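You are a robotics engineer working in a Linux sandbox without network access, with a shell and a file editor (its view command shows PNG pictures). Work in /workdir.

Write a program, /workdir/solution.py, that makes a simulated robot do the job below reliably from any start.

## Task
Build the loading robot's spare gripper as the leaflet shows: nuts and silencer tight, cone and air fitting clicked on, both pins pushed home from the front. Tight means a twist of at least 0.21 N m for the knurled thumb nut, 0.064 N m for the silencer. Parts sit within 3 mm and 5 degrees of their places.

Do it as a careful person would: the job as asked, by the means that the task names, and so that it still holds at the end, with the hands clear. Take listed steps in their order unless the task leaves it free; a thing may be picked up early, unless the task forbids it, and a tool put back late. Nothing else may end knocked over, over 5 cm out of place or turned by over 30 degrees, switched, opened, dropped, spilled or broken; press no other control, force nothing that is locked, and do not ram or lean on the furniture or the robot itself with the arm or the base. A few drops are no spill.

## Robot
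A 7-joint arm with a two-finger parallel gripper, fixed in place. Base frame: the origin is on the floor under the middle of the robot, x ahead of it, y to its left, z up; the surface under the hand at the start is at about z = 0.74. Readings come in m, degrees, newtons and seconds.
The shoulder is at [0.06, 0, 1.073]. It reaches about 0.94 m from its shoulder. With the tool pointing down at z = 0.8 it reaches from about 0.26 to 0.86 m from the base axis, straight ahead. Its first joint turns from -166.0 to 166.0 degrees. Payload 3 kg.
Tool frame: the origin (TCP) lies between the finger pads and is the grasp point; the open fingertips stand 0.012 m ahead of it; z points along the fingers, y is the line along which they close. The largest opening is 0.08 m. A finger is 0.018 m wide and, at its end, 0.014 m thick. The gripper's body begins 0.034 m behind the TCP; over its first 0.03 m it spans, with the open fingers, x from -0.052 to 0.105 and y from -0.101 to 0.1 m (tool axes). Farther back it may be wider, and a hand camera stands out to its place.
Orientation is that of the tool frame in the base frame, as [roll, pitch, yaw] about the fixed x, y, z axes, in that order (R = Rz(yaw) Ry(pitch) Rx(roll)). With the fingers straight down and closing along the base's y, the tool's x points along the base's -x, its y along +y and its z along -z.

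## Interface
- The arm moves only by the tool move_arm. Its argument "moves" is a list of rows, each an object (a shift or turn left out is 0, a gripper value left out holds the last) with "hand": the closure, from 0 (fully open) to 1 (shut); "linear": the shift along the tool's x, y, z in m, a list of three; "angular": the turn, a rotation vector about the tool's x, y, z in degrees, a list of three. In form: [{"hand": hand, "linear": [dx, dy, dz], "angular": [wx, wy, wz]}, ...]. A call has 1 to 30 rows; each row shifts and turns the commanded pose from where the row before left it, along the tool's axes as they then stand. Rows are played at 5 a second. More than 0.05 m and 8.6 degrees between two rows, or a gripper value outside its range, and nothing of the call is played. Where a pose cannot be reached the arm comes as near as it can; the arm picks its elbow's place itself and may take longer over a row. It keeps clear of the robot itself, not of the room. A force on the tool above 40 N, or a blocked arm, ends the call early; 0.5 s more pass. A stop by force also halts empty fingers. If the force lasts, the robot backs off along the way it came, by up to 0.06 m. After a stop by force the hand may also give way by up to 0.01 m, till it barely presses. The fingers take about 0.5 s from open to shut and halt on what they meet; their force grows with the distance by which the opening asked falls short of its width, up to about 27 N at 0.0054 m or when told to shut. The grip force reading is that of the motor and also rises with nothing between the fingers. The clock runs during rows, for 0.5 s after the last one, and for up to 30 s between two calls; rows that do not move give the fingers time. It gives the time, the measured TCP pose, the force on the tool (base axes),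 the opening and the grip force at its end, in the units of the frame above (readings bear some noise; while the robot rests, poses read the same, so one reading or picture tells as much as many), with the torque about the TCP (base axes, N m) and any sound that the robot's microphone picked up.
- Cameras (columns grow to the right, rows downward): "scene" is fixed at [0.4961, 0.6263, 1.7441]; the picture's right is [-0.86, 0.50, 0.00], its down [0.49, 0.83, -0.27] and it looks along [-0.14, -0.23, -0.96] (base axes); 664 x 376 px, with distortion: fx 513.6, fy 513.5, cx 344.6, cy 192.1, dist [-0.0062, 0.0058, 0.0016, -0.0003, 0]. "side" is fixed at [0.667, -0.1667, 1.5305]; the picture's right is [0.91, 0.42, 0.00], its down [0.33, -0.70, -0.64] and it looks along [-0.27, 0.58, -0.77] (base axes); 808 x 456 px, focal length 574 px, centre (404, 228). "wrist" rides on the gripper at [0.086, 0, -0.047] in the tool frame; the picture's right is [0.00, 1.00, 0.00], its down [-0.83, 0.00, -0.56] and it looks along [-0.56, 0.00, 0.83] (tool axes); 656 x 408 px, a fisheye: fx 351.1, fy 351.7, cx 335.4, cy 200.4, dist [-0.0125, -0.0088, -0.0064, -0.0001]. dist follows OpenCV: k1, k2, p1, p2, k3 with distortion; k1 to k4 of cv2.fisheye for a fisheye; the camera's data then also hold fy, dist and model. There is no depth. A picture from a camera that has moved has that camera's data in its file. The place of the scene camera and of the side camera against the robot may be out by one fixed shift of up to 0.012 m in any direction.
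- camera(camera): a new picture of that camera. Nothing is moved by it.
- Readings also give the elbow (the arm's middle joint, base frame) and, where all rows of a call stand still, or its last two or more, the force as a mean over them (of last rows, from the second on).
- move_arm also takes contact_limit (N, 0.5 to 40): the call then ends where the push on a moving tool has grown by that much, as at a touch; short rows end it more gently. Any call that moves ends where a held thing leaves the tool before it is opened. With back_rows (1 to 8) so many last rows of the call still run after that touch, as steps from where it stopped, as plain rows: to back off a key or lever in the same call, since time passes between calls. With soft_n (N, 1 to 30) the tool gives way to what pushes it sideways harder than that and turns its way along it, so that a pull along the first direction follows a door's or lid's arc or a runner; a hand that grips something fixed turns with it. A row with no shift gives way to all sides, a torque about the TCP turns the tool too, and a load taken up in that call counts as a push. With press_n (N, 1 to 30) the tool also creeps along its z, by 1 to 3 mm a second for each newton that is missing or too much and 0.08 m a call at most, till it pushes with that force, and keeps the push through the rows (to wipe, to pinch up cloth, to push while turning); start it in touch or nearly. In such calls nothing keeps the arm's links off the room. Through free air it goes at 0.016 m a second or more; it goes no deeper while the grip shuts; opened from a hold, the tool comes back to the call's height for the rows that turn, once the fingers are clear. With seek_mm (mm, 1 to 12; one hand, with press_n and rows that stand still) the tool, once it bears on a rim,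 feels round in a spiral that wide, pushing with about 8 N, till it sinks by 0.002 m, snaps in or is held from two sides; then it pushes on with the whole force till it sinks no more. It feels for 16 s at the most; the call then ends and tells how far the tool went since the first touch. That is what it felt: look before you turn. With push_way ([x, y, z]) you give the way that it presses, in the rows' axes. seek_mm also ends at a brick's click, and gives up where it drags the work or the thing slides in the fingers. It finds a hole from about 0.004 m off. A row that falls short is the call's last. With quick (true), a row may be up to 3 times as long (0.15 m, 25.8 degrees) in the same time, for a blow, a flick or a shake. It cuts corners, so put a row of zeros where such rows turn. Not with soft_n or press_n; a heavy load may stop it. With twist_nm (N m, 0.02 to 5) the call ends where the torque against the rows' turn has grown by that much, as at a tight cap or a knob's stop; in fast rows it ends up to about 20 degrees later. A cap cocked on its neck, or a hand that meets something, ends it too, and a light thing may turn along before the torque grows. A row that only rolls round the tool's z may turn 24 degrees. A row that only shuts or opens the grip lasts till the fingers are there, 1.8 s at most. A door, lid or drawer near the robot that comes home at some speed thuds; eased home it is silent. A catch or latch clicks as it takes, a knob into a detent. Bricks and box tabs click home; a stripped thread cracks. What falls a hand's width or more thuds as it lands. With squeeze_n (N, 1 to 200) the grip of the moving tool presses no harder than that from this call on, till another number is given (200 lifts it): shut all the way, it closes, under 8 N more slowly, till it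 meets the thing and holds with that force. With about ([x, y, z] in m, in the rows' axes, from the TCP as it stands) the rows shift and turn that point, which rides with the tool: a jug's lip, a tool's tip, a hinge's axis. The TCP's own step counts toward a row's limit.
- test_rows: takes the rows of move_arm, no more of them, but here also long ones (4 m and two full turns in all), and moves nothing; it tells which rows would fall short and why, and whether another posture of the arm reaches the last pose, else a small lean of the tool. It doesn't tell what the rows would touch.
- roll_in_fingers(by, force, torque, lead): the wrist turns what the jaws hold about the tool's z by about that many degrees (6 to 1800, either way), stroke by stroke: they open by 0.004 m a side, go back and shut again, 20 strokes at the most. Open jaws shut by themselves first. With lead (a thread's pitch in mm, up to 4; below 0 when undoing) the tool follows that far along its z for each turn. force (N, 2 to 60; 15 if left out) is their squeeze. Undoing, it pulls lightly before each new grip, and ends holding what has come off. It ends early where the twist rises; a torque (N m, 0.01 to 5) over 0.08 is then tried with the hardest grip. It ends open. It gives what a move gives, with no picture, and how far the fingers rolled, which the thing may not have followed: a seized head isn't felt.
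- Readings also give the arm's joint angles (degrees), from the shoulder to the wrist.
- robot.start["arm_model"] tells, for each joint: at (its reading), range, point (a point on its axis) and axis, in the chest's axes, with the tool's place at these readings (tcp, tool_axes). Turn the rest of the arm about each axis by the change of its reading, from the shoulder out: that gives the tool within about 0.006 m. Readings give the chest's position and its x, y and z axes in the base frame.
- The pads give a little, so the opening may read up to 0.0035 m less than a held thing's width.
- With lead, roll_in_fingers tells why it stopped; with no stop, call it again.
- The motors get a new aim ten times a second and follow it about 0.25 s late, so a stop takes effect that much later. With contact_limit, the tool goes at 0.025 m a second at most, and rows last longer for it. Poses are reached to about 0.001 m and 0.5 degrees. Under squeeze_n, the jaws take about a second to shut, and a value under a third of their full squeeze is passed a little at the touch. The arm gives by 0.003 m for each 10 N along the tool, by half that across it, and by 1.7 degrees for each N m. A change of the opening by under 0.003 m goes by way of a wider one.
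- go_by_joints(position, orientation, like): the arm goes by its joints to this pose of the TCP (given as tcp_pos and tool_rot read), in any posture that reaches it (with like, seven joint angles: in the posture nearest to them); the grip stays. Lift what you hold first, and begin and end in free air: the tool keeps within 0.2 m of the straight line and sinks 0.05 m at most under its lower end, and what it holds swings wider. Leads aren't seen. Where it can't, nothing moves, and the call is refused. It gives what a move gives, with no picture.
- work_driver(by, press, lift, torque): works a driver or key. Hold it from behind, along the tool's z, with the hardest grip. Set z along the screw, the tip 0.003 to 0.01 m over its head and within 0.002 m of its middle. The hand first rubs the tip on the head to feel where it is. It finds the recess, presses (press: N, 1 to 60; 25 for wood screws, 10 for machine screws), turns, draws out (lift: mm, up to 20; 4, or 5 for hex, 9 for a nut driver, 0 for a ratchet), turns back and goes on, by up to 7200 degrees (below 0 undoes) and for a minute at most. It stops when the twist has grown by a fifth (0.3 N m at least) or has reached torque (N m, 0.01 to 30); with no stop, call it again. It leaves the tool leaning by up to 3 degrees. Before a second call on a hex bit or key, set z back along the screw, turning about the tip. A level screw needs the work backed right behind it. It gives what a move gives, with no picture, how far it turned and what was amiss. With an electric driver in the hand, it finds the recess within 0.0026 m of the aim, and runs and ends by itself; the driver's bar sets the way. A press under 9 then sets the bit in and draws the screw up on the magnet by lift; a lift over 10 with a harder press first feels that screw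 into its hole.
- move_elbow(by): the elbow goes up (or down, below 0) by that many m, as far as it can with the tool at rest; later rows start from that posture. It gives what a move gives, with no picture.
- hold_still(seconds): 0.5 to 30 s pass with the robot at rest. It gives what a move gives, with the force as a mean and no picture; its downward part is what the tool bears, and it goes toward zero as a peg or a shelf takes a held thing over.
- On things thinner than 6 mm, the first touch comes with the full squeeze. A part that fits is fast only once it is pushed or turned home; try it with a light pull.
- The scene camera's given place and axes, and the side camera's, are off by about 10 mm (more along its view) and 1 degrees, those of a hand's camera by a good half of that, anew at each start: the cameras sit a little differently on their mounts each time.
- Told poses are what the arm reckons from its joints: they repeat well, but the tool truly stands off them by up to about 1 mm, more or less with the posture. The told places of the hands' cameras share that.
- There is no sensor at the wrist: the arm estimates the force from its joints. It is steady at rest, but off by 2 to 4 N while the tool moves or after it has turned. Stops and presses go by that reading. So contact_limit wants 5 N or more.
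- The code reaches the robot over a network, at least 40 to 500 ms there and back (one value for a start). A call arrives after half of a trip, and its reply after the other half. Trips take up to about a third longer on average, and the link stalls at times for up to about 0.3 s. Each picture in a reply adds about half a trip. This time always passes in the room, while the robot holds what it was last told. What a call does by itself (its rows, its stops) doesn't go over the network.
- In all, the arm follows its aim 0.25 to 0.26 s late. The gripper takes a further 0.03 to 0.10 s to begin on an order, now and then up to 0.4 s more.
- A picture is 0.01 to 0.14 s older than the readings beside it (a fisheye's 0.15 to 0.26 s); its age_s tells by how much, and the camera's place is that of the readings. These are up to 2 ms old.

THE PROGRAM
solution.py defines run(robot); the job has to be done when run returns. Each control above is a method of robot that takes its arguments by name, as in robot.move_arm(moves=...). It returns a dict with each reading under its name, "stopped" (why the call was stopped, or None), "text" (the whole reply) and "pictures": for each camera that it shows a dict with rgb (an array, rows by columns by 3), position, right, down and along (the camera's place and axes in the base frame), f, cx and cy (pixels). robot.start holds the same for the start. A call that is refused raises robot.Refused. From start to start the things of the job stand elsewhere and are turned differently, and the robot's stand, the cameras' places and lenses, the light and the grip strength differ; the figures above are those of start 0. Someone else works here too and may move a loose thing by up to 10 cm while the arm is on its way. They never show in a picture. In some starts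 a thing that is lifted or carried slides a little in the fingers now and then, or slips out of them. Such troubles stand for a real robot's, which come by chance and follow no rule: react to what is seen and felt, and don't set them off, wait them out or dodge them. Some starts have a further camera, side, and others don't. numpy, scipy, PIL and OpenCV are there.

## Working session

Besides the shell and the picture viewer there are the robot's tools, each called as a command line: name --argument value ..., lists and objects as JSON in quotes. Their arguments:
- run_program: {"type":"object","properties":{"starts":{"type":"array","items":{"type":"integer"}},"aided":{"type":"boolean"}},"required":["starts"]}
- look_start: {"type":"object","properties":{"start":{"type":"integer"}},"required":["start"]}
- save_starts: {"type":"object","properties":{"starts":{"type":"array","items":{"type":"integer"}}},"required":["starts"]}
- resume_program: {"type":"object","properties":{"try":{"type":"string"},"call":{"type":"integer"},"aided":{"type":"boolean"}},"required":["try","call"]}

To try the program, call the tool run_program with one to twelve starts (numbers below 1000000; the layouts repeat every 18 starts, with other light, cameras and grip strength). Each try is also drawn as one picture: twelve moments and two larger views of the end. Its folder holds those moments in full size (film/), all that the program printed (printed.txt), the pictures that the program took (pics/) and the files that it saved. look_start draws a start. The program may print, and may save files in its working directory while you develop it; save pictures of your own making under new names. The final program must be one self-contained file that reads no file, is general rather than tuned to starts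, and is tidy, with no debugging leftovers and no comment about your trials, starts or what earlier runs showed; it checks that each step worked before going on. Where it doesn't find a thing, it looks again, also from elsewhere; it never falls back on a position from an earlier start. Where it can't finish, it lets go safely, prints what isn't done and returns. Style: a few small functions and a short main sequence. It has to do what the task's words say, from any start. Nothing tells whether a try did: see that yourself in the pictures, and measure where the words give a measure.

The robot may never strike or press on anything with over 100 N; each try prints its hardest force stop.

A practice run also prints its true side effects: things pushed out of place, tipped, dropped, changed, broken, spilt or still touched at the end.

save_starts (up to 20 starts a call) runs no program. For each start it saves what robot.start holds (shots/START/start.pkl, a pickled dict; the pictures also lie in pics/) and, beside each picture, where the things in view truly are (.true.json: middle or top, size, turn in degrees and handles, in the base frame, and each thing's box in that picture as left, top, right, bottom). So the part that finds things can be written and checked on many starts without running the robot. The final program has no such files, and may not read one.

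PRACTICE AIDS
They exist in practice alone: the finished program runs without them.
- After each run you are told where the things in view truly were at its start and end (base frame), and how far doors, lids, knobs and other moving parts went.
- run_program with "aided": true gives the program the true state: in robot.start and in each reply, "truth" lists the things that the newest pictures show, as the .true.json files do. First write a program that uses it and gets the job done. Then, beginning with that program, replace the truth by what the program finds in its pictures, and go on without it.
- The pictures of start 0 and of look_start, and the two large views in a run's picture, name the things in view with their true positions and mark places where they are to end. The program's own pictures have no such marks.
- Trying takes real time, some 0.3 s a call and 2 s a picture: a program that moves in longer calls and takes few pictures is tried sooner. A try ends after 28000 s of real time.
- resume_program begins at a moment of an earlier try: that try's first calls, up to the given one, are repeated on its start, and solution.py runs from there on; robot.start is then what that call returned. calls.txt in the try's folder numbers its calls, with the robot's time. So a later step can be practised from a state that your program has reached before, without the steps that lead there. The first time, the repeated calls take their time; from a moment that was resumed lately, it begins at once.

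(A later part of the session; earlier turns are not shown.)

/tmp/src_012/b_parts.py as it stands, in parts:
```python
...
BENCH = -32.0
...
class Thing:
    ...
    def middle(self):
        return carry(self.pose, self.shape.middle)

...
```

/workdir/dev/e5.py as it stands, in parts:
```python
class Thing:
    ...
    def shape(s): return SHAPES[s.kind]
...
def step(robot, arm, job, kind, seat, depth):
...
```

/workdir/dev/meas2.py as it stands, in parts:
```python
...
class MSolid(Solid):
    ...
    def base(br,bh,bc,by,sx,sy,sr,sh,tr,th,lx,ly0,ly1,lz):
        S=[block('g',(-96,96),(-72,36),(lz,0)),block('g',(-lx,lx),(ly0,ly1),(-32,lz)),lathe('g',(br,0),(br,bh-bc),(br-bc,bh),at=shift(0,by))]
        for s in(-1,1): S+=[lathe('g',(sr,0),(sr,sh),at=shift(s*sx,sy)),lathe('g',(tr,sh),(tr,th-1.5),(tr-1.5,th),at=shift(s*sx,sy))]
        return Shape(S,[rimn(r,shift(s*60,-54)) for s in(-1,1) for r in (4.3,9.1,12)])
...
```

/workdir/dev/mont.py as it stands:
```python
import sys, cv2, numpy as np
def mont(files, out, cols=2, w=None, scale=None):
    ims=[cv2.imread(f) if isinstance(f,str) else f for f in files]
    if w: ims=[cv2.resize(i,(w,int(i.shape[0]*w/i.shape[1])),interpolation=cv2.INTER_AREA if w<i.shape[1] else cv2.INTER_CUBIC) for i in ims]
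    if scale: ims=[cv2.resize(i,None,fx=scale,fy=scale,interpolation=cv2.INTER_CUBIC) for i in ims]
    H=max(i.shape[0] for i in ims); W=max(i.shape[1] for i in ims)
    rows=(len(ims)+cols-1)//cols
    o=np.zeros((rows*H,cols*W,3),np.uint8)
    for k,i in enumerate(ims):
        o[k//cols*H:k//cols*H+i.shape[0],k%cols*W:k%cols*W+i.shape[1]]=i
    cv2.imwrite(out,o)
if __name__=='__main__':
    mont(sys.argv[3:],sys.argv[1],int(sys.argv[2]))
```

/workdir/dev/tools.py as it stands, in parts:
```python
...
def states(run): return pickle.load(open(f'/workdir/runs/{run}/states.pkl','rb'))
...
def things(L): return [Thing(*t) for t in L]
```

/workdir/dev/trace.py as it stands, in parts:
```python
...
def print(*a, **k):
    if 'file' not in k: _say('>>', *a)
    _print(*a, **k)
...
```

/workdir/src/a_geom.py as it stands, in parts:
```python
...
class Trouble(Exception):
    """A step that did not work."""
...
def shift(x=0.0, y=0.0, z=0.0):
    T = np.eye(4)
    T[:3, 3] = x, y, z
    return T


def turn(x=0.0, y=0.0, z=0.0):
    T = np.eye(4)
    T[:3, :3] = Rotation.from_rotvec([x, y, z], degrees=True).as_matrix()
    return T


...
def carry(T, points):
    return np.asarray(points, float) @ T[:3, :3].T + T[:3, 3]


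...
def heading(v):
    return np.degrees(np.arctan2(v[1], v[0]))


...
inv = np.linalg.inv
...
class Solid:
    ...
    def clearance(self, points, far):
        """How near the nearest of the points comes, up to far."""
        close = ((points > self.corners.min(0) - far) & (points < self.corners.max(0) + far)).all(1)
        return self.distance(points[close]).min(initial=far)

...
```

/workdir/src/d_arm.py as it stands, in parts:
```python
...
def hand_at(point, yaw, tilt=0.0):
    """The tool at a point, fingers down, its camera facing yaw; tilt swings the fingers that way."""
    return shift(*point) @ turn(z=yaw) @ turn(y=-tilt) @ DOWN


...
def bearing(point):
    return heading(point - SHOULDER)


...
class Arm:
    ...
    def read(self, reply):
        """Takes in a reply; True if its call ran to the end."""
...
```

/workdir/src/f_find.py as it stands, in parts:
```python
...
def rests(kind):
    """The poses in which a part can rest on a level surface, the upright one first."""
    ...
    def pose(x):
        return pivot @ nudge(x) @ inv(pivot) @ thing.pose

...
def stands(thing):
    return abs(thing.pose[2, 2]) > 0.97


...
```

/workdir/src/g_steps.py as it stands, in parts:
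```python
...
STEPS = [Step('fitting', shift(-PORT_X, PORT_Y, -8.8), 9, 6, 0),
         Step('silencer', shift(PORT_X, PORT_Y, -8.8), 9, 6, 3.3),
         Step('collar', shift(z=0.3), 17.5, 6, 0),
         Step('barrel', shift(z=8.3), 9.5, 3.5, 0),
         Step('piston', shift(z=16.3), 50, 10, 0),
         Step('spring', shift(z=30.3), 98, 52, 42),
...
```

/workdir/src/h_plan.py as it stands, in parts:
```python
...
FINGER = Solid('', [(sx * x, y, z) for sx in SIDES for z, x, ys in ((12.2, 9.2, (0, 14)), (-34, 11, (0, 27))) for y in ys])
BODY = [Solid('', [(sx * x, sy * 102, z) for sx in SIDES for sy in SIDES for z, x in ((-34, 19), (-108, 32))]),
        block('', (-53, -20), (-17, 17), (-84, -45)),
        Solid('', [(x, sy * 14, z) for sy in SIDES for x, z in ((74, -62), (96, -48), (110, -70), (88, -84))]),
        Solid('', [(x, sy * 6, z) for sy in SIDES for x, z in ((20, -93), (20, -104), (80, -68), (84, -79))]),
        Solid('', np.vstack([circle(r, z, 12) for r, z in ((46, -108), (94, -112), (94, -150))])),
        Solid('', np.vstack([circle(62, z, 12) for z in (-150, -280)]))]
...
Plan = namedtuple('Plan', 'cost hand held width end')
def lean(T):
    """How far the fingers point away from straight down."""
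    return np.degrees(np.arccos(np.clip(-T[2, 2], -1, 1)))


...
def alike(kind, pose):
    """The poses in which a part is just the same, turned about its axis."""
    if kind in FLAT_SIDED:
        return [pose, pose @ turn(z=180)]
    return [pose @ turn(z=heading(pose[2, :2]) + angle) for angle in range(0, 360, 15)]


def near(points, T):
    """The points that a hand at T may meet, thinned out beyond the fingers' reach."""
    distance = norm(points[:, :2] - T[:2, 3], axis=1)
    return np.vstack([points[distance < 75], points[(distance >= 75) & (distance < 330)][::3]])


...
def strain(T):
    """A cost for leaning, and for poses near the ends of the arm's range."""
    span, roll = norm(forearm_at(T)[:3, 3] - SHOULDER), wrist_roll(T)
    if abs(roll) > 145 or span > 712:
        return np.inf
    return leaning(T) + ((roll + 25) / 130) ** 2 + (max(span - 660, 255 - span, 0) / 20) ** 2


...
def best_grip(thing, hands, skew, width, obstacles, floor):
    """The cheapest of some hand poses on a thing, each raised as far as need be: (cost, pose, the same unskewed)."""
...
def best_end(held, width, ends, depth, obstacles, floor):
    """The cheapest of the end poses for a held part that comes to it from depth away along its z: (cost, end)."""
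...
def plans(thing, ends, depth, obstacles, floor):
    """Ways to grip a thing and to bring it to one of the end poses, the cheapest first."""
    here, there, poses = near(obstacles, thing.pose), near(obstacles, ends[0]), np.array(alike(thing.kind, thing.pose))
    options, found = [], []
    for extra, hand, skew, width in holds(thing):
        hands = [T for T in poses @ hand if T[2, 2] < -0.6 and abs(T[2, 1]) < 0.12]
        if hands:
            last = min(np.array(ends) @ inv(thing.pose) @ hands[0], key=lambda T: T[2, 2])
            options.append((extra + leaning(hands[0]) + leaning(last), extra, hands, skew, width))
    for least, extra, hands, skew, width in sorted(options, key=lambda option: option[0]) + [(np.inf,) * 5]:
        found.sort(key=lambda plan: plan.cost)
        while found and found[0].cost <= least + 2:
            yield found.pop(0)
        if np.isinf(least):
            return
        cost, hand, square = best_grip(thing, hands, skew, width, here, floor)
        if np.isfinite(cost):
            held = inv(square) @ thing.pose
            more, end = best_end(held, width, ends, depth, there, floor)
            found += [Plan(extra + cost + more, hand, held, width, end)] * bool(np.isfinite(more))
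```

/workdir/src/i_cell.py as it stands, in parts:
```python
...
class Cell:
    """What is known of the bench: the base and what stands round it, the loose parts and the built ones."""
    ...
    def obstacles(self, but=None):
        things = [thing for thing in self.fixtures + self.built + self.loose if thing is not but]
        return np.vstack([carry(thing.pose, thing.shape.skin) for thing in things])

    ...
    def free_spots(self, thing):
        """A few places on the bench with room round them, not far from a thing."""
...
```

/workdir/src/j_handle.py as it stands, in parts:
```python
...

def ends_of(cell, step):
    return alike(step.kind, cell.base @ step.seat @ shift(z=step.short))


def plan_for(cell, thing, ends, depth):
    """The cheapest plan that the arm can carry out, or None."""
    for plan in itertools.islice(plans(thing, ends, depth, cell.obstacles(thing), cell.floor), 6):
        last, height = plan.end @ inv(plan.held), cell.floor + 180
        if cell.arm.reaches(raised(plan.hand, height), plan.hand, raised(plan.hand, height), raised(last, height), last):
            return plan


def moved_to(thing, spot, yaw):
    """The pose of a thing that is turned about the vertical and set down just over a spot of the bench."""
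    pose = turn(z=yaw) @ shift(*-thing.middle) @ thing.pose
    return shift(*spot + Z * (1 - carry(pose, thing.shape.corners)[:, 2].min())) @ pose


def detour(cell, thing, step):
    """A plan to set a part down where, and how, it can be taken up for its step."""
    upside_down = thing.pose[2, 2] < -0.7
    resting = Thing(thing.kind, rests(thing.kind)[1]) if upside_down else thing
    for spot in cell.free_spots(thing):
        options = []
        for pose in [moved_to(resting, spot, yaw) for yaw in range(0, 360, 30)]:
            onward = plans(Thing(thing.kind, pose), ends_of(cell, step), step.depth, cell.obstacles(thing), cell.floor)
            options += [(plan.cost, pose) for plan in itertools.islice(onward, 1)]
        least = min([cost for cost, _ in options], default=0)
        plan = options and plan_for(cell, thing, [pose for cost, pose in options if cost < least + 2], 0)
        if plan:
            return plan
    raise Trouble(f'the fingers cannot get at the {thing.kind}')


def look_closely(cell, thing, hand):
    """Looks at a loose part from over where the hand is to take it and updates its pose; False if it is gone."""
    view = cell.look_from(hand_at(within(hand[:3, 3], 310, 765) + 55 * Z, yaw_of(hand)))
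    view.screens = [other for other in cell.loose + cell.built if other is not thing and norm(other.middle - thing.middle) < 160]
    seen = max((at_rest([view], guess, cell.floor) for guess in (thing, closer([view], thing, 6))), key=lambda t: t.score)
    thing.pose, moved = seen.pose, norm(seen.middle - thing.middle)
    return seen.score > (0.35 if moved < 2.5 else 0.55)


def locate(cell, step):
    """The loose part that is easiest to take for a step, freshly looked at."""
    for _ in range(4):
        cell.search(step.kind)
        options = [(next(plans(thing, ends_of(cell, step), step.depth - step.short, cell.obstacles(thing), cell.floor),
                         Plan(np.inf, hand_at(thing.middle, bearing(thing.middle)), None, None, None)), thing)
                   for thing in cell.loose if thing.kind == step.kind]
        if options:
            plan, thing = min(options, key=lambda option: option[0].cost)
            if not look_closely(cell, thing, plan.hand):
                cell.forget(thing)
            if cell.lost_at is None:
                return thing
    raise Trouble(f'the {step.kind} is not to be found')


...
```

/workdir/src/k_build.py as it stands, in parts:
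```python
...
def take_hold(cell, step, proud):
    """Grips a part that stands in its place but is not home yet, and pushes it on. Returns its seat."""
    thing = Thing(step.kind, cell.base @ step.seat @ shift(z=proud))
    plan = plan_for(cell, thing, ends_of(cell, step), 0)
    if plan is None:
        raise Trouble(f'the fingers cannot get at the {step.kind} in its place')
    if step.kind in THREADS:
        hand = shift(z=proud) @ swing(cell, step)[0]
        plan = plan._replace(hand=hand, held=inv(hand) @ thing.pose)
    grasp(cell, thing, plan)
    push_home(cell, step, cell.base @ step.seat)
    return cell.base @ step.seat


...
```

View /tmp/a.png

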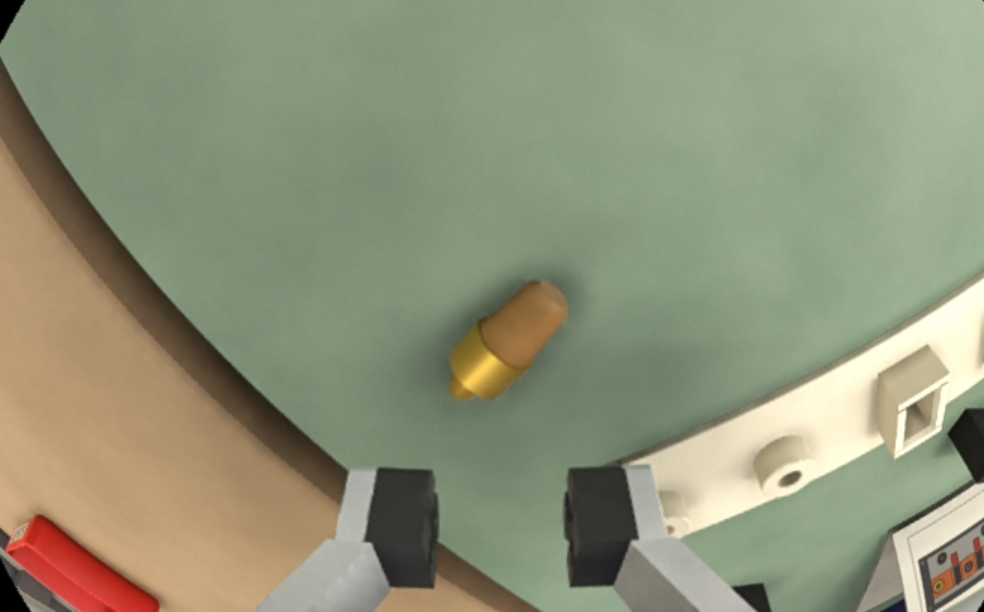

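```bash
cd /workdir; cat > /tmp/t52.py <<'P'
exec(open('/workdir/dev/tools.py').read())
S=states('014_start51'); st=S[59,'look']; base=st['base']; loose=things(st['loose'])
th=[t for t in loose if t.kind=='silencer'][0]
obs=np.vstack([carry(t.pose,t.shape.skin) for t in things(st['fixtures'])+things(st['built'])+loose if t is not th])
floor=base[2,3]+BENCH; step=STEPS[1]
print([ (round(float(np.degrees(np.arcsin(R[2,2]))),1)) for R in rests('silencer')],[ (round(float(np.degrees(np.arcsin(R[2,2]))),1)) for R in rests('fitting')], np.degrees(np.arcsin(th.pose[2,2])))
ends=alike('silencer',base@step.seat@shift(z=step.short))
for tilt in (0,-3,-5,-6,-7,-8,-8.5,-9,-10,-11,-12):
    T=turn(z=heading(th.pose[:3,2]))@turn(y=90-tilt); t=Thing('silencer',T); t=Thing('silencer',moved_to(t,np.r_[th.middle[:2],floor-1],0))
    print(tilt,[(round(float(p.cost),1),round(lean(p.hand)),round(lean(p.end@inv(p.held))),round(inv(p.held)[2,3])) for p in itertools.islice(plans(t,ends,5.7,obs,floor),5)])
P
OMP_NUM_THREADS=1 python3 /tmp/t52.py; sed -i 's/if T\[2, 2\] < -0.6 and/if T[2, 2] < -0.55 and/' src/h_plan.py;  OMP_NUM_THREADS=1 python3 /tmp/t52.py; cat src/f_find.py
```

```text
[90.0, -8.7, -90.0] [90.0, 1.5, -90.0] -8.16413716383094
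0 [(19.7, 45, 45, 24), (21.1, 50, 40, 24), (21.8, 45, 45, 22), (22.3, 30, 60, 24), (22.5, 40, 50, 24)]
-3 [(22.8, 48, 45, 24), (23.7, 43, 50, 23), (23.8, 33, 60, 23), (24.0, 48, 45, 22), (25.0, 33, 60, 22)]
-5 [(24.6, 50, 45, 23), (27.5, 35, 60, 23), (32.4, 50, 45, 23), (35.6, 35, 60, 23), (38.2, 50, 45, 23)]
-6 [(25.7, 51, 45, 23), (32.4, 36, 60, 23), (33.5, 51, 45, 23), (33.6, 36, 60, 21), (40.5, 36, 60, 23)]
-7 [(27.0, 52, 45, 23), (34.8, 52, 45, 23)]
-8 [(30.5, 53, 45, 22), (38.3, 53, 45, 22)]
-8.5 []
-9 []
-10 []
-11 []
-12 []
[90.0, -8.7, -90.0] [90.0, 1.5, -90.0] -8.16413716383094
0 [(19.7, 45, 45, 24), (21.1, 50, 40, 24), (21.8, 45, 45, 22), (22.3, 30, 60, 24), (22.5, 40, 50, 24)]
-3 [(22.8, 48, 45, 24), (23.7, 43, 50, 23), (23.8, 33, 60, 23), (24.0, 48, 45, 22), (25.0, 33, 60, 22)]
-5 [(24.6, 50, 45, 23), (27.5, 35, 60, 23), (32.4, 50, 45, 23), (35.6, 35, 60, 23), (38.2, 50, 45, 23)]
-6 [(25.7, 51, 45, 23), (32.4, 36, 60, 23), (33.5, 51, 45, 23), (33.6, 36, 60, 21), (40.5, 36, 60, 23)]
-7 [(27.0, 52, 45, 23), (34.8, 52, 45, 23)]
-8 [(30.5, 53, 45, 22), (38.3, 53, 45, 22)]
-8.5 [(31.2, 53, 45, 22), (39.0, 53, 45, 22)]
-9 [(34.9, 54, 45, 22), (42.7, 54, 45, 22)]
-10 []
-11 []
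-12 []


# ---------------------------------------------------------------- finding the parts

@functools.cache
def rests(kind):
    """The poses in which a part can rest on a level surface, the upright one first."""
    shape = SHAPES[kind]
    planes = ConvexHull(shape.corners).equations
    feet = shape.mass - (planes @ np.r_[shape.mass, 1])[:, None] * planes[:, :3]
    poses = {}
    for *down, height in planes[(feet @ planes[:, :3].T + planes[:, 3]).max(1) < 0.01]:
        axes = Rotation.align_vectors([-Z], [down])[0].as_matrix()
        poses[round(down[2], 1), round(abs(down[0])) if kind in FLAT_SIDED else 0] = frame(axes, -height * Z)
    return [poses[key] for key in sorted(poses) if key[0] < 1 or kind not in EITHER_END_UP + ('pad',)]


def key_solid(kind):
    """The piece of a part that is easiest to spot."""
    solids = [solid for solid in SHAPES[kind].solids if solid.volume > 800]
    return min(solids, key=lambda solid: COLOURS.index(solid.colour))


def ground(points, fixtures):
    """Bench points raised onto the plates that lie there, and which of them are clear of the leaflet."""
    points, clear = points.copy(), np.ones(points.shape[:-1], bool)
    for fixture in fixtures:
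        plate = fixture.shape.solids[0].corners
        local = carry(inv(fixture.pose), points)[..., :2]
        over = ((local > plate.min(0)[:2] - 2) & (local < plate.max(0)[:2] + 2)).all(-1)
        if fixture.kind == 'leaflet':
            clear &= ~over
        else:
            points[over, 2] = carry(fixture.pose, plate)[:, 2].max()
    return points, clear


def patches(views, colour, points, clear):
    """The groups of clear bench points over which most pictures show a colour."""
    share = np.zeros(points.shape[:2])
    for height in (5, 13, 35) if colour == 'blue' else (5, 13):
        votes, count = 0, 0.05
        for view in views:
            stain, seen = view.stain(COLOURS.index(colour), points + height * Z)
            weight = seen * np.minimum(300 / norm(points - view.pose[:3, 3], axis=2), 1.2) ** 4
            votes, count = votes + stain * weight, count + weight
        share = np.maximum(share, votes / count * clear)
    for contour in cv2.findContours(np.uint8(share > 0.58), cv2.RETR_EXTERNAL, cv2.CHAIN_APPROX_NONE)[0]:
        area = cv2.drawContours(np.zeros(share.shape, np.uint8), [contour], 0, 1, -1)
        if 4 <= area.sum() < 3000:
            yield points[cv2.dilate(area, np.ones((3, 3))) > 0]


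def best_views(views, point, count=4):
    """A few pictures that show a point from near by, and from different sides."""
    left, chosen = [view for view in views if view.shows(view.project(point))], []

    def cost(view):
        sight = view.pose[:3, 3] - point
        alike = max([unit(sight) @ unit(other.pose[:3, 3] - point) for other in chosen], default=0)
        return norm(sight) + 150 * max(alike, 0) ** 8 + 100 * (not view.shows(view.project(point + circle(35))).all())

    while left and len(chosen) < count:
        chosen.append(min(left, key=cost))
        left.remove(chosen[-1])
    return chosen


def best_fit(views, kind, poses, spots, band):
    """The thing whose colours match best among the poses, each moved to each of the spots."""
    middle, best = spots.mean(0), Thing(kind, poses[0], -1)
    for pose in poses:
        score = np.subtract(*colour_match(views, SHAPES[kind], shift(*middle) @ pose, spots - middle, band))
        if score.max() > best.score:
            best = Thing(kind, shift(*spots[score.argmax()]) @ pose, score.max())
    return best


def closer(views, thing, band):
    """A thing found with a wide band round its outline, found again with a narrow one."""
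    spin = 100 * band / np.ptp(thing.shape.corners, axis=0).max()
    poses = [turn(z=yaw) @ shift(*-thing.middle) @ thing.pose for yaw in np.linspace(-1.5, 1.5, 7) * spin]
    reach = (-1.5 * band, 1.51 * band)
    return best_fit(views, thing.kind, poses, grid(shift(*thing.middle), reach, reach, band * 0.3).reshape(-1, 3), 2.5)


def refined(views, thing, pivot, spread, reaches=(5, 3, 2, 1.5), by_colour=0.5):
    """The thing laid on the pictures' edges, with a score for how well edges and colours agree.

    spread tells how far it may be shifted along and turned about the axes of the pivot.
    """
    def pose(x):
        return pivot @ nudge(x) @ inv(pivot) @ thing.pose

    x, share = fit(lambda x: [(view, thing.shape, inv(view.pose) @ pose(x)) for view in views], spread, reaches)
    match = max(np.subtract(*colour_match(views, thing.shape, pose(x)))[0], -0.2)
    return Thing(thing.kind, pose(x), (1 - by_colour) * share + by_colour * match)


def stands(thing):
    return abs(thing.pose[2, 2]) > 0.97


def at_rest(views, thing, floor):
    """A resting thing refined, as far as its support leaves it free."""
    aloft = carry(thing.pose, thing.shape.corners)[:, 2].min() - floor
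    on_bench = aloft < 2.2
    thing = Thing(thing.kind, shift(z=-aloft * on_bench) @ thing.pose)
    lean = 0.02 if stands(thing) else 0.5 if on_bench else 2.5
    return refined(views, thing, shift(*thing.middle), [4, 4, 0.1 if on_bench else 1.5, lean, lean, 5])


def guesses(views, kind, spots):
    """For each way that a part can rest, its likeliest pose with its key solid over one of the spots."""
    size = np.ptp(SHAPES[kind].corners, axis=0).max()
    band = np.clip(size / 25, 2.2, 8)
    spots = spots[np.unique((spots / (1.3 * band)).round(), axis=0, return_index=True)[1]]
    for rest in rests(kind):
        rest = shift(*-carry(rest, key_solid(kind).corners.mean(0))[:2]) @ rest
        upright = abs(rest[2, 2]) > 0.97
        turns = 1 if upright and kind not in FLAT_SIDED else 180 if upright else 360
        yaws = np.arange(0, turns, min(230 * band / size, 20))
        thing = best_fit(views, kind, [turn(z=yaw) @ rest for yaw in yaws], spots, band)
        if thing.score > 0.3:
            yield closer(views, thing, band) if band > 2.5 else thing


def parts_on(views, kinds, spots, floor):
    """What may stand on a patch of spots; where the best guess leaves many of them bare, more is looked for there."""
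    for _ in range(3):
        near_by = best_views(views, spots.mean(0) + 15 * Z)
        rough = sorted((thing for kind in kinds for thing in guesses(near_by[:3], kind, spots)), key=lambda t: -t.score)
        fine = [at_rest(near_by, thing, floor) for thing in rough[:5] if thing.score > rough[0].score - 0.25]
        yield from fine
        if not fine:
            break
        best = max(fine, key=lambda thing: thing.score)
        spots = spots[cKDTree(carry(best.pose, best.shape.skin)[:, :2]).query(spots[:, :2])[0] > 9]
        if len(spots) < 20:
            break


def find_parts(views, wanted, points, fixtures, known=()):
    """The parts on the bench points that match best: of each kind, as many as are wanted at the most."""
    floor, found, parts = points[0, 0, 2], [], []
    points, clear = ground(points, fixtures)
    for colour in {key_solid(kind).colour for kind in wanted}:
        kinds = [kind for kind in wanted if key_solid(kind).colour == colour]
        for spots in patches(views, colour, points, clear & ((colour != 'grey') | (points[..., 2] < floor + 20))):
            found += parts_on(views, kinds, spots, floor)
    for thing in sorted(found, key=lambda thing: -thing.score - 0.03 * (thing.pose[2, 2] > 0.97)):
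        free = not any(thing.overlaps(other) for other in parts + list(known))
        if free and thing.score > 0.42 and sum(part.kind == thing.kind for part in parts) < wanted[thing.kind]:
            parts.append(thing)
    return parts


def find_fixture(views, kind, base, xs, ys):
    """A rack or the leaflet, which stand roughly square to the base within the given part of its frame."""
    poses = [turn(z=heading(base[:3, 0]) + yaw) for yaw in range(-20, 21, 4)]
    spots = grid(base @ shift(z=BENCH), xs, ys, 12.0).reshape(-1, 3)
    return at_rest(views, closer(views, best_fit(views, kind, poses, spots, 9), 9), spots[0, 2])
```

```bash
cd /workdir; cat > /tmp/t53.py <<'P'
exec(open('/workdir/dev/tools.py').read())
S=states('014_start51'); st=S[59,'look']; base=st['base']; loose=things(st['loose'])
th=[t for t in loose if t.kind=='silencer'][0]
obs=np.vstack([carry(t.pose,t.shape.skin) for t in things(st['fixtures'])+things(st['built'])+loose if t is not th])
floor=base[2,3]+BENCH; step=STEPS[1]
ends=alike('silencer',base@step.seat@shift(z=step.short))
T=turn(z=heading(th.pose[:3,2]))@turn(y=98.7); t=Thing('silencer',T); t=Thing('silencer',moved_to(t,np.r_[th.middle[:2],floor-1],0))
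poses=np.array(alike('silencer',t.pose)); there=near(obs,ends[0])
for z in (24,26):
 for tilt in (-60,-55,-50,-45,-40,40,45,50,55,60):
    hand=hand_at((0,0,z),0,tilt)
    hands=[T for T in poses@hand if T[2,2]<-0.5 and abs(T[2,1])<.12]
    if not hands: print(z,tilt,'none'); continue
    c,h,sq=best_grip(t,hands,(0,0),17,near(obs,t.pose),floor)
    if h is None: print(z,tilt,'no grip',lean(hands[0])); continue
    held=inv(sq)@t.pose; out=[]
    for e in ends:
        H=e@inv(held); pts=carry(inv(H),there); o=abs(pts[:,1])-8.5
        bf=FINGER.clearance(np.c_[pts[:,0],o-np.clip(o,0,4.5),pts[:,2]],15)
        bb=min(min(s.clearance(pts[pts[:,2]<-10],25),carry(H,s.corners)[:,2].min()-floor) for s in BODY)
        out.append((round(min(bb,9),1),round(bf,1),round(float(strain(H)),1)))
    print(z,tilt,round(c,1),round(lean(h)),inv(held)[:3,3],round(best_end(held,17,ends,5.7,there,floor)[0],1),[tuple(map(float,x)) for x in sorted(out)[-3:]])
P
OMP_NUM_THREADS=1 python3 /tmp/t53.py
```

```text
24 -60 no grip 38.70000000000004
24 -55 no grip 43.70000000000002
24 -50 no grip 48.70000000000002
24 -45 no grip 53.70000000000001
24 -40 no grip 58.70000000000001
24 40 no grip 58.69999999999999
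24 45 22.6 54 [-12.     0.    22.16] 12.0 [(4.1, 1.2, 5.6), (5.2, 1.1, 5.3), (5.5, 1.6, 5.4)]
24 50 13.0 49 [-9.35  0.   22.57] inf [(-2.2, 2.1, 6.1), (2.2, 2.1, 6.0), (2.4, 1.7, 5.8)]
24 55 10.4 44 [-9.56  0.   22.54] inf [(-3.6, 2.1, 6.7), (-2.1, 1.9, 6.6), (-2.1, 2.3, 6.4)]
24 60 9.1 39 [-9.66 -0.   22.52] inf [(-11.2, 2.5, 7.2), (-11.2, 2.5, 7.5), (-11.2, 2.6, 7.1)]
26 -60 no grip 38.70000000000004
26 -55 no grip 43.70000000000002
26 -50 no grip 48.70000000000002
26 -45 no grip 53.70000000000001
26 -40 no grip 58.70000000000001
26 40 no grip 58.69999999999999
26 45 22.8 54 [-12.     0.    24.16] 10.1 [(4.1, 2.7, 5.6), (7.2, 2.5, 5.3), (7.4, 2.7, 5.4)]
26 50 13.2 49 [-9.35 -0.   24.57] 13.4 [(-0.3, 3.4, 6.1), (2.4, 3.1, 5.8), (3.9, 3.4, 6.0)]
26 55 10.5 44 [-9.56 -0.   24.54] inf [(-3.6, 3.8, 6.7), (-0.1, 3.3, 6.6), (-0.1, 3.5, 6.4)]
26 60 9.1 39 [-9.66 -0.   24.52] inf [(-9.2, 3.9, 7.2), (-9.2, 4.0, 7.5), (-9.2, 4.3, 7.2)]
```

```bash
cd /workdir; python3 - <<'P'
import re
s=open('src/j_handle.py').read()
s=s.replace('''def ends_of(cell, step):
    return alike(step.kind, cell.base @ step.seat @ shift(z=step.short))
''','''def ends_of(cell, step, thing):
    """The poses to which a thing may be brought for a step.

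    A silencer rests with its top lowest, and the hand cannot lean far enough to bring it quite upright at once.
    """
    askew = turn(y=7 * (thing.kind == 'silencer' and not stands(thing)))
    return [end @ askew for end in alike(step.kind, cell.base @ step.seat @ shift(z=step.short))]
''')
s=s.replace("onward = plans(Thing(thing.kind, pose), ends_of(cell, step), step.depth,","onward = plans(Thing(thing.kind, pose), ends_of(cell, step, resting), step.depth,")
s=s.replace("ends_of(cell, step), step.depth - step.short","ends_of(cell, step, thing), step.depth - step.short")
open('src/j_handle.py','w').write(s)
s=open('src/k_build.py').read()
s=s.replace("ends_of(cell, step), 0)","ends_of(cell, step, thing), 0)")
open('src/k_build.py','w').write(s)
P
grep -n "ends_of" src/*.py | cut -c1-150
cat > /tmp/t54.py <<'P'
exec(open('/workdir/dev/tools.py').read())
run=sys.argv[1]; S=states(run)
class C: pass
B=[S[k] for k in S if k[1]=='build']
for i,step in enumerate(STEPS):
    if sys.argv[2:] and step.kind not in sys.argv[2:]: continue
    st=B[i]; c=Cell.__new__(Cell); c.base=st['base']; c.floor=c.base[2,3]+BENCH
    c.loose,c.built,c.fixtures=things(st['loose']),things(st['built']),things(st['fixtures'])
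    th=[t for t in c.loose if t.kind==step.kind][0]; spot=next(c.free_spots(th))
    for R in rests(step.kind):
        out=[]
        for yaw in (0,90,180,270):
            t=Thing(step.kind,shift(z=-1)@moved_to(Thing(step.kind,R),spot,yaw+bearing(spot)))
            p=next(plans(t,ends_of(c,step,t),step.depth-step.short,c.obstacles(th),c.floor),None)
            out.append(p and f'c{p.cost:.0f} {lean(p.hand):.0f}/{lean(p.end@inv(p.held)):.0f} z{inv(p.held)[2,3]:.0f}')
        print(step.kind,round(float(np.degrees(np.arcsin(np.clip(R[2,2],-1,1))))),R[2].round(1)[:3],out,flush=True)
P
OMP_NUM_THREADS=1 timeout 550 python3 /tmp/t54.py 014_start51
```

```text
src/j_handle.py:15:def ends_of(cell, step, thing):
src/j_handle.py:45:            onward = plans(Thing(thing.kind, pose), ends_of(cell, step, resting), step.depth, cell.obstacles(thing), cell.floor)
src/j_handle.py:67:        options = [(next(plans(thing, ends_of(cell, step, thing), step.depth - step.short, cell.obstacles(thing), cell.floor),
src/j_handle.py:151:        plan = plan_for(cell, thing, ends_of(cell, step, thing), step.depth - step.short)
src/k_build.py:124:    plan = plan_for(cell, thing, ends_of(cell, step, thing), 0)
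fitting 90 [0. 0. 1.] ['c4 0/0 z24', 'c4 0/0 z24', 'c4 0/0 z24', 'c4 0/0 z24']
fitting 2 [0.6 0.8 0. ] ['c19 28/60 z27', 'c18 43/45 z27', 'c20 38/50 z27', 'c20 43/45 z27']
fitting -90 [-0.  0. -1.] [None, None, None, None]
silencer 90 [0. 0. 1.] ['c3 0/0 z24', 'c3 0/0 z24', 'c3 0/0 z24', 'c3 0/0 z24']
silencer -9 [-0.3 -0.9 -0.2] [None, None, 'c43 54/43 z22', 'c35 54/43 z22']
silencer -90 [-0.  0. -1.] [None, None, None, None]
collar 90 [0. 0. 1.] ['c2 0/0 z15', 'c2 0/0 z15', 'c2 0/0 z15', 'c2 0/0 z15']
collar 0 [-0.1 -1.   0. ] [None, None, None, None]
barrel 90 [0. 0. 1.] ['c1 0/0 z46', 'c1 0/0 z46', 'c1 0/0 z46', 'c1 0/0 z46']
barrel 0 [-0.1 -1.   0. ] ['c25 45/45 z46', None, None, 'c15 30/60 z46']
piston 90 [0. 0. 1.] ['c1 0/0 z99', 'c1 0/0 z99', 'c1 0/0 z99', 'c1 0/0 z99']
piston -8 [ 0.9 -0.5 -0.1] ['c19 38/60 z98', None, 'c19 38/60 z69', 'c17 43/55 z98']
piston -90 [-0.  0. -1.] [None, None, None, None]
spring 90 [0. 0. 1.] ['c3 0/0 z30', 'c3 0/0 z30', 'c3 0/0 z30', 'c3 0/0 z30']
spring 0 [-0.1 -1.   0. ] ['c14 35/55 z30', 'c15 35/55 z30', 'c18 30/60 z30', 'c15 40/50 z30']
head 90 [0. 0. 1.] ['c3 0/0 z33', 'c3 0/0 z33', 'c3 0/0 z33', 'c3 0/0 z33']
head 0 [-0. -1.  0.] [None, None, None, None]
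head 0 [-1.  0.  0.] ['c12 45/45 z33', 'c12 45/45 z33', 'c12 50/40 z33', 'c12 45/45 z33']
head -90 [-0.  0. -1.] [None, None, None, None]
nut 90 [0. 0. 1.] ['c1 0/0 z20', 'c1 0/0 z20', 'c1 0/0 z20', 'c1 0/0 z20']
nut 35 [-0.7  0.4  0.6] ['c8 0/55 z20', 'c8 0/55 z20', 'c8 0/55 z20', 'c8 0/55 z20']
nut 0 [-0.1 -1.   0. ] ['c13 35/55 z20', 'c15 30/60 z20', 'c14 30/60 z20', 'c13 30/60 z20']
nut -90 [-0.  0. -1.] [None, None, None, None]
nut 90 [0. 0. 1.] ['c1 0/0 z20', 'c1 0/0 z20', 'c1 0/0 z20', 'c1 0/0 z20']
nut 35 [-0.7  0.4  0.6] ['c8 0/55 z21', 'c8 0/55 z20', 'c9 0/55 z21', 'c8 0/55 z20']
nut 0 [-0.1 -1.   0. ] ['c12 40/50 z20', 'c19 30/60 z20', 'c13 30/60 z20', 'c12 40/50 z20']
nut -90 [-0.  0. -1.] [None, None, None, None]
bush 90 [0. 0. 1.] ['c3 0/0 z34', 'c3 0/0 z34', 'c3 0/0 z34', 'c3 0/0 z34']
bush 0 [ 0.5 -0.9  0. ] [None, None, None, None]
bush -90 [-0.  0. -1.] [None, None, None, None]
cone 90 [0. 0. 1.] ['c2 0/0 z15', 'c2 0/0 z15', 'c2 0/0 z15', 'c2 0/0 z15']
cone 0 [0.5 0.9 0. ] ['c15 30/60 z14', 'c13 35/55 z14', 'c13 35/55 z14', 'c14 35/55 z14']
cone -34 [ 0.5  0.6 -0.6] [None, None, None, None]
cone -90 [-0.  0. -1.] [None, None, None, None]
jaw 90 [0. 0. 1.] ['c1 0/0 z73', 'c1 0/0 z73', 'c1 0/0 z73', 'c1 0/0 z73']
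jaw 0 [-0. -1.  0.] ['c15 35/55 z73', None, None, 'c17 30/60 z73']
jaw -2 [-1.  0. -0.] ['c30 32/60 z60', 'c27 32/60 z60', None, None]
jaw -90 [-0.  0. -1.] [None, None, None, None]
jaw 90 [0. 0. 1.] ['c1 0/0 z73', 'c1 0/0 z73', 'c1 0/0 z73', 'c1 0/0 z73']
jaw 0 [-0. -1.  0.] ['c15 35/55 z73', None, None, 'c18 30/60 z73']
jaw -2 [-1.  0. -0.] ['c26 32/60 z60', 'c24 37/55 z60', None, None]
jaw -90 [-0.  0. -1.] [None, None, None, None]
pin 90 [0. 0. 1.] ['c13 35/55 z66', 'c13 35/55 z66', 'c13 35/55 z66', 'c13 35/55 z66']
pin 0 [-0.5 -0.9  0. ] ['c12 0/32 z71', 'c12 0/32 z71', 'c12 0/32 z71', 'c12 0/32 z71']
pin -90 [-0.  0. -1.] [None, None, None, None]
pin 90 [0. 0. 1.] ['c13 40/50 z66', 'c13 40/50 z66', 'c13 40/50 z66', 'c13 40/50 z66']
pin 0 [-0.5 -0.9  0. ] ['c13 0/43 z71', 'c12 0/43 z71', 'c12 0/43 z71', 'c13 0/43 z71']
pin -90 [-0.  0. -1.] [None, None, None, None]
pad 90 [0. 0. 1.] ['c2 0/0 z27', 'c2 0/0 z27', 'c2 0/0 z27', 'c2 0/0 z27']
pad 0 [-0. -1.  0.] ['c14 45/45 z27', 'c15 30/60 z27', 'c14 45/45 z27', 'c13 45/45 z27']
pad 0 [1. 0. 0.] ['c17 30/60 z27', 'c17 40/50 z27', 'c16 40/50 z27', 'c16 40/50 z27']
pad 90 [0. 0. 1.] ['c2 0/0 z27', 'c2 0/0 z27', 'c2 0/0 z27', 'c2 0/0 z27']
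pad 0 [-0. -1.  0.] ['c14 45/45 z27', 'c15 30/60 z27', 'c14 45/45 z27', 'c14 45/45 z27']
pad 0 [1. 0. 0.] ['c17 35/55 z27', 'c16 35/55 z27', 'c15 35/55 z27', 'c15 35/55 z27']
```

```bash
cd /workdir; for d in runs/012_* runs/014_*; do grep -B3 -A7 "slipped" $d/trace.txt | grep -v "straighten\|regard\|grasp w" | cut -c1-170 | sed "s/^/${d: -2} /"; done | grep -v "push\|fasten" | head -120
```

```text
32 #924 1618s   look True [0.87, 0.87] moved [ 1.  -1.6  0.7  0.3 -0.  -0.1] err [-1.2 -1.8  0.4] tilt 61
32 #925 1618s   plan pin[73, -170, -24]z0.0 1.00 c9.6 lean 3/43 roll -31/-26 w15 at [-2.9 -5.5 71.2]
32 #933 1630s >> Trying again: the pin slipped out of the fingers.
32 #934 1631s     ! ['stopped in row 1: the held thing left the tool; the commanded pose is now the measured one']
32 #934 1631s >> Trying again: the arm did not get to where it was sent.
32 #936 1634s   inspect None [(-0.5, 0.08), (11.8, 0.09), (6.7, 0.09)] err [60.3  0.4  0.4] tilt 47
32 #942 1643s   stock ['pin[94, -184, -25]z0.0 0.78'] missing {}
32 #944 1649s   look True [0.76, 0.85] moved [-0.4  0.6  0.4  1.2 -0.3 -0. ] err [-0.9 -0.6 -0.1] tilt 113
32 #945 1649s   plan pin[95, -184, -24]z0.0 0.78 c9.7 lean 3/43 roll -25/-26 w15 at [-3.  -5.5 71.2]
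36 #588 1051s   look True [0.89, 0.89] moved [  0.4  -0.   -0.    0.   -0.  -15.6] err [0.4 1.7 0.2] tilt 0
36 #589 1051s   plan bush[-165, 54, -13] 0.91 c4.5 lean 0/0 roll -41/49 w24.6 at [-0.  0. 34.]
36 #598 1067s >> Trying again: the bush slipped out of the fingers.
36 #600 1070s   inspect None [(0.6, 0.05), (11.3, 0.17), (52.3, 0.14)] err [168.3 -49.9 101.5] tilt 0
36 #608 1085s   stock ['bush[-168, 51, -13] 0.91'] missing {}
36 #610 1089s   look True [0.87, 0.87] moved [-0.  -0.1 -0.   0.  -0.  24.2] err [0.3 1.  0.2] tilt 0
36 #611 1089s   plan bush[-168, 51, -13] 0.91 c4.4 lean 0/0 roll -38/40 w24.6 at [ 0.  0. 34.]
40 #716 1335s   plan pin[189, -125, -15]z0.0 0.90 c13.3 lean 3/43 roll -36/-57 w15 at [-3.4 -6.4 71.2]
40 #726 1362s     ! ['stopped in row 10: the held thing left the tool; the commanded pose is now the measured one']
40 #727 1363s >> Trying again: the pin slipped out of the fingers.
40 #731 1370s   inspect None [(-0.4, 0.02), (8.1, 0.07), (20.9, 0.06)] err [61.7  0.1 -0.1] tilt 33
40 #737 1381s   stock ['pin[94, -130, -25]z0.0 0.81'] missing {}
40 #739 1391s   look True [0.89, 0.87] moved [ 0.3  0.1 -0.2  0.2 -0.5 -0. ] err [ 0.6  0.8 -0.9] tilt 130
40 #740 1391s   plan pin[94, -130, -25]z0.0 0.81 c11.7 lean 0/43 roll -54/-55 w15 at [-3.2 -6.  71. ]
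43 #255 467s   plan head[41, -167, -14] 0.94 c2.9 lean 0/0 roll 23/24 w44 at [27.  0. 33.]
43 #262 480s     ! ['stopped in row 8: the held thing left the tool; the commanded pose is now the measured one']
43 #263 481s >> Trying again: the head slipped out of the fingers.
43 #265 485s   inspect None [(-1.1, 0.09), (35.7, 0.1), (56.2, 0.1)] err [-33.9 179.4  99.5] tilt 0
43 #271 495s   stock ['head[34, -180, -14] 0.86'] missing {}
43 #273 500s   look True [0.92, 0.92] moved [ 0.4 -0.1 -0.1  0.   0.  -0. ] err [ 0.2 -0.2  0. ] tilt 0
43 #274 500s   plan head[34, -180, -14] 0.86 c2.9 lean 0/0 roll 22/24 w44 at [27. -0. 33.]
43 --
43 #449 781s   look True [0.92, 0.88] moved [-0.   0.1  0.   0.  -0.   0. ] err [0.8 0.5 0.5] tilt 0
43 #450 781s   plan nut[-236, 9, -22] 0.96 c0.9 lean 0/0 roll 1/12 w28.6 at [ 0.  0. 20.]
43 #458 794s >> Trying again: the nut slipped out of the fingers.
43 #460 798s   inspect None [(-0.2, 0.12), (8.6, 0.15), (4.1, 0.12)] err [160.6  -0.3   0.8] tilt 0
43 #468 813s   stock ['nut[-235, 5, -22] 0.94'] missing {}
43 #470 817s   look True [0.84, 0.88] moved [ -0.6   0.1  -0.   -0.   -0.  -31.4] err [ 0.3 -0.5  0.5] tilt 0
43 #471 817s   plan nut[-235, 5, -22] 0.94 c0.9 lean 0/0 roll -5/8 w28.6 at [ 0.  0. 20.]
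50 #313 470s   plan head[-161, -97, -14] 0.95 c5.1 lean 0/0 roll -25/57 w44 at [-27.   0.  33.]
50 #320 482s     ! ['stopped in row 9: the held thing left the tool; the commanded pose is now the measured one']
50 #321 483s >> Trying again: the head slipped out of the fingers.
50 #323 485s   inspect None [(-0.4, 0.08), (51.8, 0.13), (47.8, 0.13)] err [163.9  92.8  99.4] tilt 0
50 #329 494s   stock ['head[-163, -93, -14] 0.94'] missing {}
50 #331 498s   look True [0.92, 0.92] moved [-1.  -0.1 -0.1 -0.   0.  -0.1] err [-0.   0.2 -0.1] tilt 0
50 #332 498s   plan head[-164, -93, -14] 0.94 c6.2 lean 0/0 roll -28/63 w44 at [27. -0. 35.]
50 #346 533s     ! ['the tool went since the first touch: [0.0009, 0.0011, 0.0007]', 'stopped in row 7: it sank and bears again, or is held from two sides; the commanded pos
51 #607 912s   look True [0.82, 0.82] moved [ 0.3  0.4  0.  -0.  -0.   0.2] err [-0.1 -0.2 -0.1] tilt 0
51 #608 912s   plan bush[-151, -135, -13] 0.89 c2.8 lean 0/0 roll -8/35 w24.6 at [ 0.  0. 34.]
51 #615 922s >> Trying again: the bush slipped out of the fingers.
51 #617 925s   inspect None [(1.5, 0.08), (40.3, 0.17), (55.9, 0.16)] err [150.8 136.1 101.2] tilt 0
51 #625 936s   stock ['bush[-151, -136, -13] 0.75'] missing {}
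51 #627 939s   look True [0.83, 0.79] moved [ 0.3 -0.1  0.  -0.  -0.  -0.3] err [-0.1 -0.1 -0.1] tilt 0
51 #628 939s   plan bush[-151, -136, -13] 0.75 c2.8 lean 0/0 roll -2/42 w24.6 at [ 0. -0. 34.]
```

```bash
cd /workdir; python3 - <<'P'
s=open('src/j_handle.py').read()
s=s.replace("""    askew = turn(y=7 * (thing.kind == 'silencer' and not stands(thing)))
""","""    askew = turn(*np.cross(thing.pose[2, :3], Z) * 7 * (thing.kind == 'silencer'))
""")
a=s.index("def detour"); b=s.index("def look_closely")
s=s[:a]+'''def likely_plan(cell, thing, step, but):
    """The cheapest plan for a step, without asking the arm; of endless cost if there is none."""
    options = plans(thing, ends_of(cell, step, thing), step.depth - step.short, cell.obstacles(but), cell.floor)
    return next(options, Plan(np.inf, hand_at(thing.middle, bearing(thing.middle)), None, None, None))


def detour(cell, thing, step):
    """A plan to set a part down where, and how, it can be taken up for its step."""
    upright, lying = (Thing(thing.kind, pose) for pose in rests(thing.kind)[:2])
    ways_up = [lying] if thing.pose[2, 2] < -0.5 else [thing, upright]
    for spot, resting in itertools.product(cell.free_spots(thing), ways_up):
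        poses = [moved_to(resting, spot, yaw) for yaw in range(0, 360, 30)]
        costs = np.array([likely_plan(cell, Thing(thing.kind, pose), step, thing).cost for pose in poses])
        good = list(itertools.compress(poses, costs < costs.min() + 2))
        plan = good and plan_for(cell, thing, good, 0)
        if plan:
            return plan
    raise Trouble(f'the fingers cannot get at the {thing.kind}')


'''+s[b:]
a=s.index("        options = [(next(plans("); b=s.index("        if options:")
s=s[:a]+"""        options = [(likely_plan(cell, thing, step, thing), thing) for thing in cell.loose if thing.kind == step.kind]
"""+s[b:]
open('src/j_handle.py','w').write(s)
s=open('/tmp/t54.py').read()
s=s.replace("for yaw in (0,90,180,270):","for yaw in (0,90,180,270)[:4 if step.kind=='silencer' else 2]:").replace("""            out.append(p and""","""            if p is None:
                c.arm=C(); c.arm.reaches=lambda *a:True; keep=c.loose; c.loose=[x for x in keep if x is not th]+[t]; t0=time.time()
                try: q=detour(c,t,step); out.append(f'D c{q.cost:.0f} {lean(q.hand):.0f}/{lean(q.end@inv(q.held)):.0f} to z{q.end[2,2]:.1f} {time.time()-t0:.0f}s')
                except Trouble: out.append(f'FAIL {time.time()-t0:.0f}s')
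                c.loose=keep; continue
            out.append(p and""").replace("    for R in rests(step.kind):","    if i and STEPS[i-1].kind==step.kind: continue\n    for R in rests(step.kind)[1:]:")
open('/tmp/t54.py','w').write(s)
P
export OMP_NUM_THREADS=1; (timeout 550 python3 /tmp/t54.py 014_start51 fitting silencer collar barrel piston spring nut > /tmp/o1 2>&1 &  timeout 550 python3 /tmp/t54.py 014_start51 head bush cone jaw pin pad > /tmp/o2 2>&1; wait); cat /tmp/o1 /tmp/o2
```

```text
fitting 2 [0.6 0.8 0. ] ['c19 28/60 z27', 'c18 43/45 z27']
fitting -90 [-0.  0. -1.] ['FAIL 71s', 'FAIL 68s']
silencer -9 [-0.3 -0.9 -0.2] ['c30 49/43 z20', 'D c4 1/1 to z-0.2 14s', 'c38 54/38 z22', 'c21 49/43 z23']
silencer -90 [-0.  0. -1.] ['FAIL 54s', 'FAIL 53s', 'FAIL 52s', 'FAIL 53s']
collar 0 [-0.1 -1.   0. ] ['FAIL 50s', 'FAIL 48s']
barrel 0 [-0.1 -1.   0. ] ['c25 45/45 z46', 'D c3 0/0 to z0.0 3s']
piston -8 [ 0.9 -0.5 -0.1] ['c19 38/60 z98', 'D c9 3/3 to z-0.1 3s']
piston -90 [-0.  0. -1.] ['FAIL 16s', 'FAIL 16s']
spring 0 [-0.1 -1.   0. ] ['c14 35/55 z30', 'c15 35/55 z30']
nut 35 [-0.7  0.4  0.6] ['c8 0/55 z20', 'c8 0/55 z20']
nut 0 [-0.1 -1.   0. ] ['c13 35/55 z20', 'c15 30/60 z20']
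nut -90 [-0.  0. -1.] ['FAIL 5s', 'FAIL 5s']
head 0 [-0. -1.  0.] ['FAIL 3s', 'FAIL 3s']
head 0 [-1.  0.  0.] ['c12 45/45 z33', 'c12 45/45 z33']
head -90 [-0.  0. -1.] ['FAIL 1s', 'FAIL 1s']
bush 0 [ 0.5 -0.9  0. ] ['D c17 30/60 to z1.0 21s', 'D c16 30/60 to z1.0 20s']
bush -90 [-0.  0. -1.] ['FAIL 67s', 'FAIL 66s']
cone 0 [0.5 0.9 0. ] ['c15 30/60 z14', 'c13 35/55 z14']
cone -34 [ 0.5  0.6 -0.6] ['D c20 39/12 to z0.0 9s', 'D c20 39/12 to z0.0 11s']
cone -90 [-0.  0. -1.] ['FAIL 27s', 'FAIL 27s']
jaw 0 [-0. -1.  0.] ['c15 35/55 z73', 'D c4 0/0 to z0.0 13s']
jaw -2 [-1.  0. -0.] ['c30 32/60 z60', 'c27 32/60 z60']
jaw -90 [-0.  0. -1.] ['FAIL 48s', 'D c30 40/50 to z0.0 14s']
pin 0 [-0.5 -0.9  0. ] ['c12 0/32 z71', 'c12 0/32 z71']
```

```bash
cd /workdir; python3 - <<'P'
s=open('src/j_handle.py').read()
s=s.replace("""        good = list(itertools.compress(poses, costs < costs.min() + 2))
""","""        good = [end for pose in itertools.compress(poses, costs < costs.min() + 2) for end in alike(thing.kind, pose)]
""")
open('src/j_handle.py','w').write(s)
P
export OMP_NUM_THREADS=1; (timeout 550 python3 /tmp/t54.py 014_start51 fitting silencer barrel nut > /tmp/o1 2>&1 &  timeout 550 python3 /tmp/t54.py 014_start51 bush cone jaw pin pad > /tmp/o2 2>&1; wait); cat /tmp/o1 /tmp/o2
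```

```text
fitting 2 [0.6 0.8 0. ] ['c19 28/60 z27', 'c18 43/45 z27']
fitting -90 [-0.  0. -1.] ['FAIL 84s', 'FAIL 86s']
silencer -9 [-0.3 -0.9 -0.2] ['c30 49/43 z20', 'D c4 1/2 to z-0.2 13s', 'c38 54/38 z22', 'c21 49/43 z23']
silencer -90 [-0.  0. -1.] ['FAIL 89s', 'FAIL 89s', 'FAIL 91s', 'FAIL 89s']
bush 0 [ 0.5 -0.9  0. ] ['D c17 30/60 to z1.0 31s', 'D c16 30/60 to z1.0 21s']
bush -90 [-0.  0. -1.] ['FAIL 61s', 'FAIL 61s']
cone 0 [0.5 0.9 0. ] ['c15 30/60 z14', 'c13 35/55 z14']
cone -34 [ 0.5  0.6 -0.6] ['D c12 34/6 to z0.0 9s', 'D c9 34/6 to z0.0 9s']
cone -90 [-0.  0. -1.] ['FAIL 36s', 'FAIL 37s']
jaw 0 [-0. -1.  0.] ['c15 35/55 z73', 'D c4 0/0 to z0.0 13s']
jaw -2 [-1.  0. -0.] ['c30 32/60 z60', 'c27 32/60 z60']
jaw -90 [-0.  0. -1.] ['D c25 40/50 to z0.0 14s', 'D c30 40/50 to z0.0 14s']
pin 0 [-0.5 -0.9  0. ] ['c12 0/32 z71', 'c12 0/32 z71']
```

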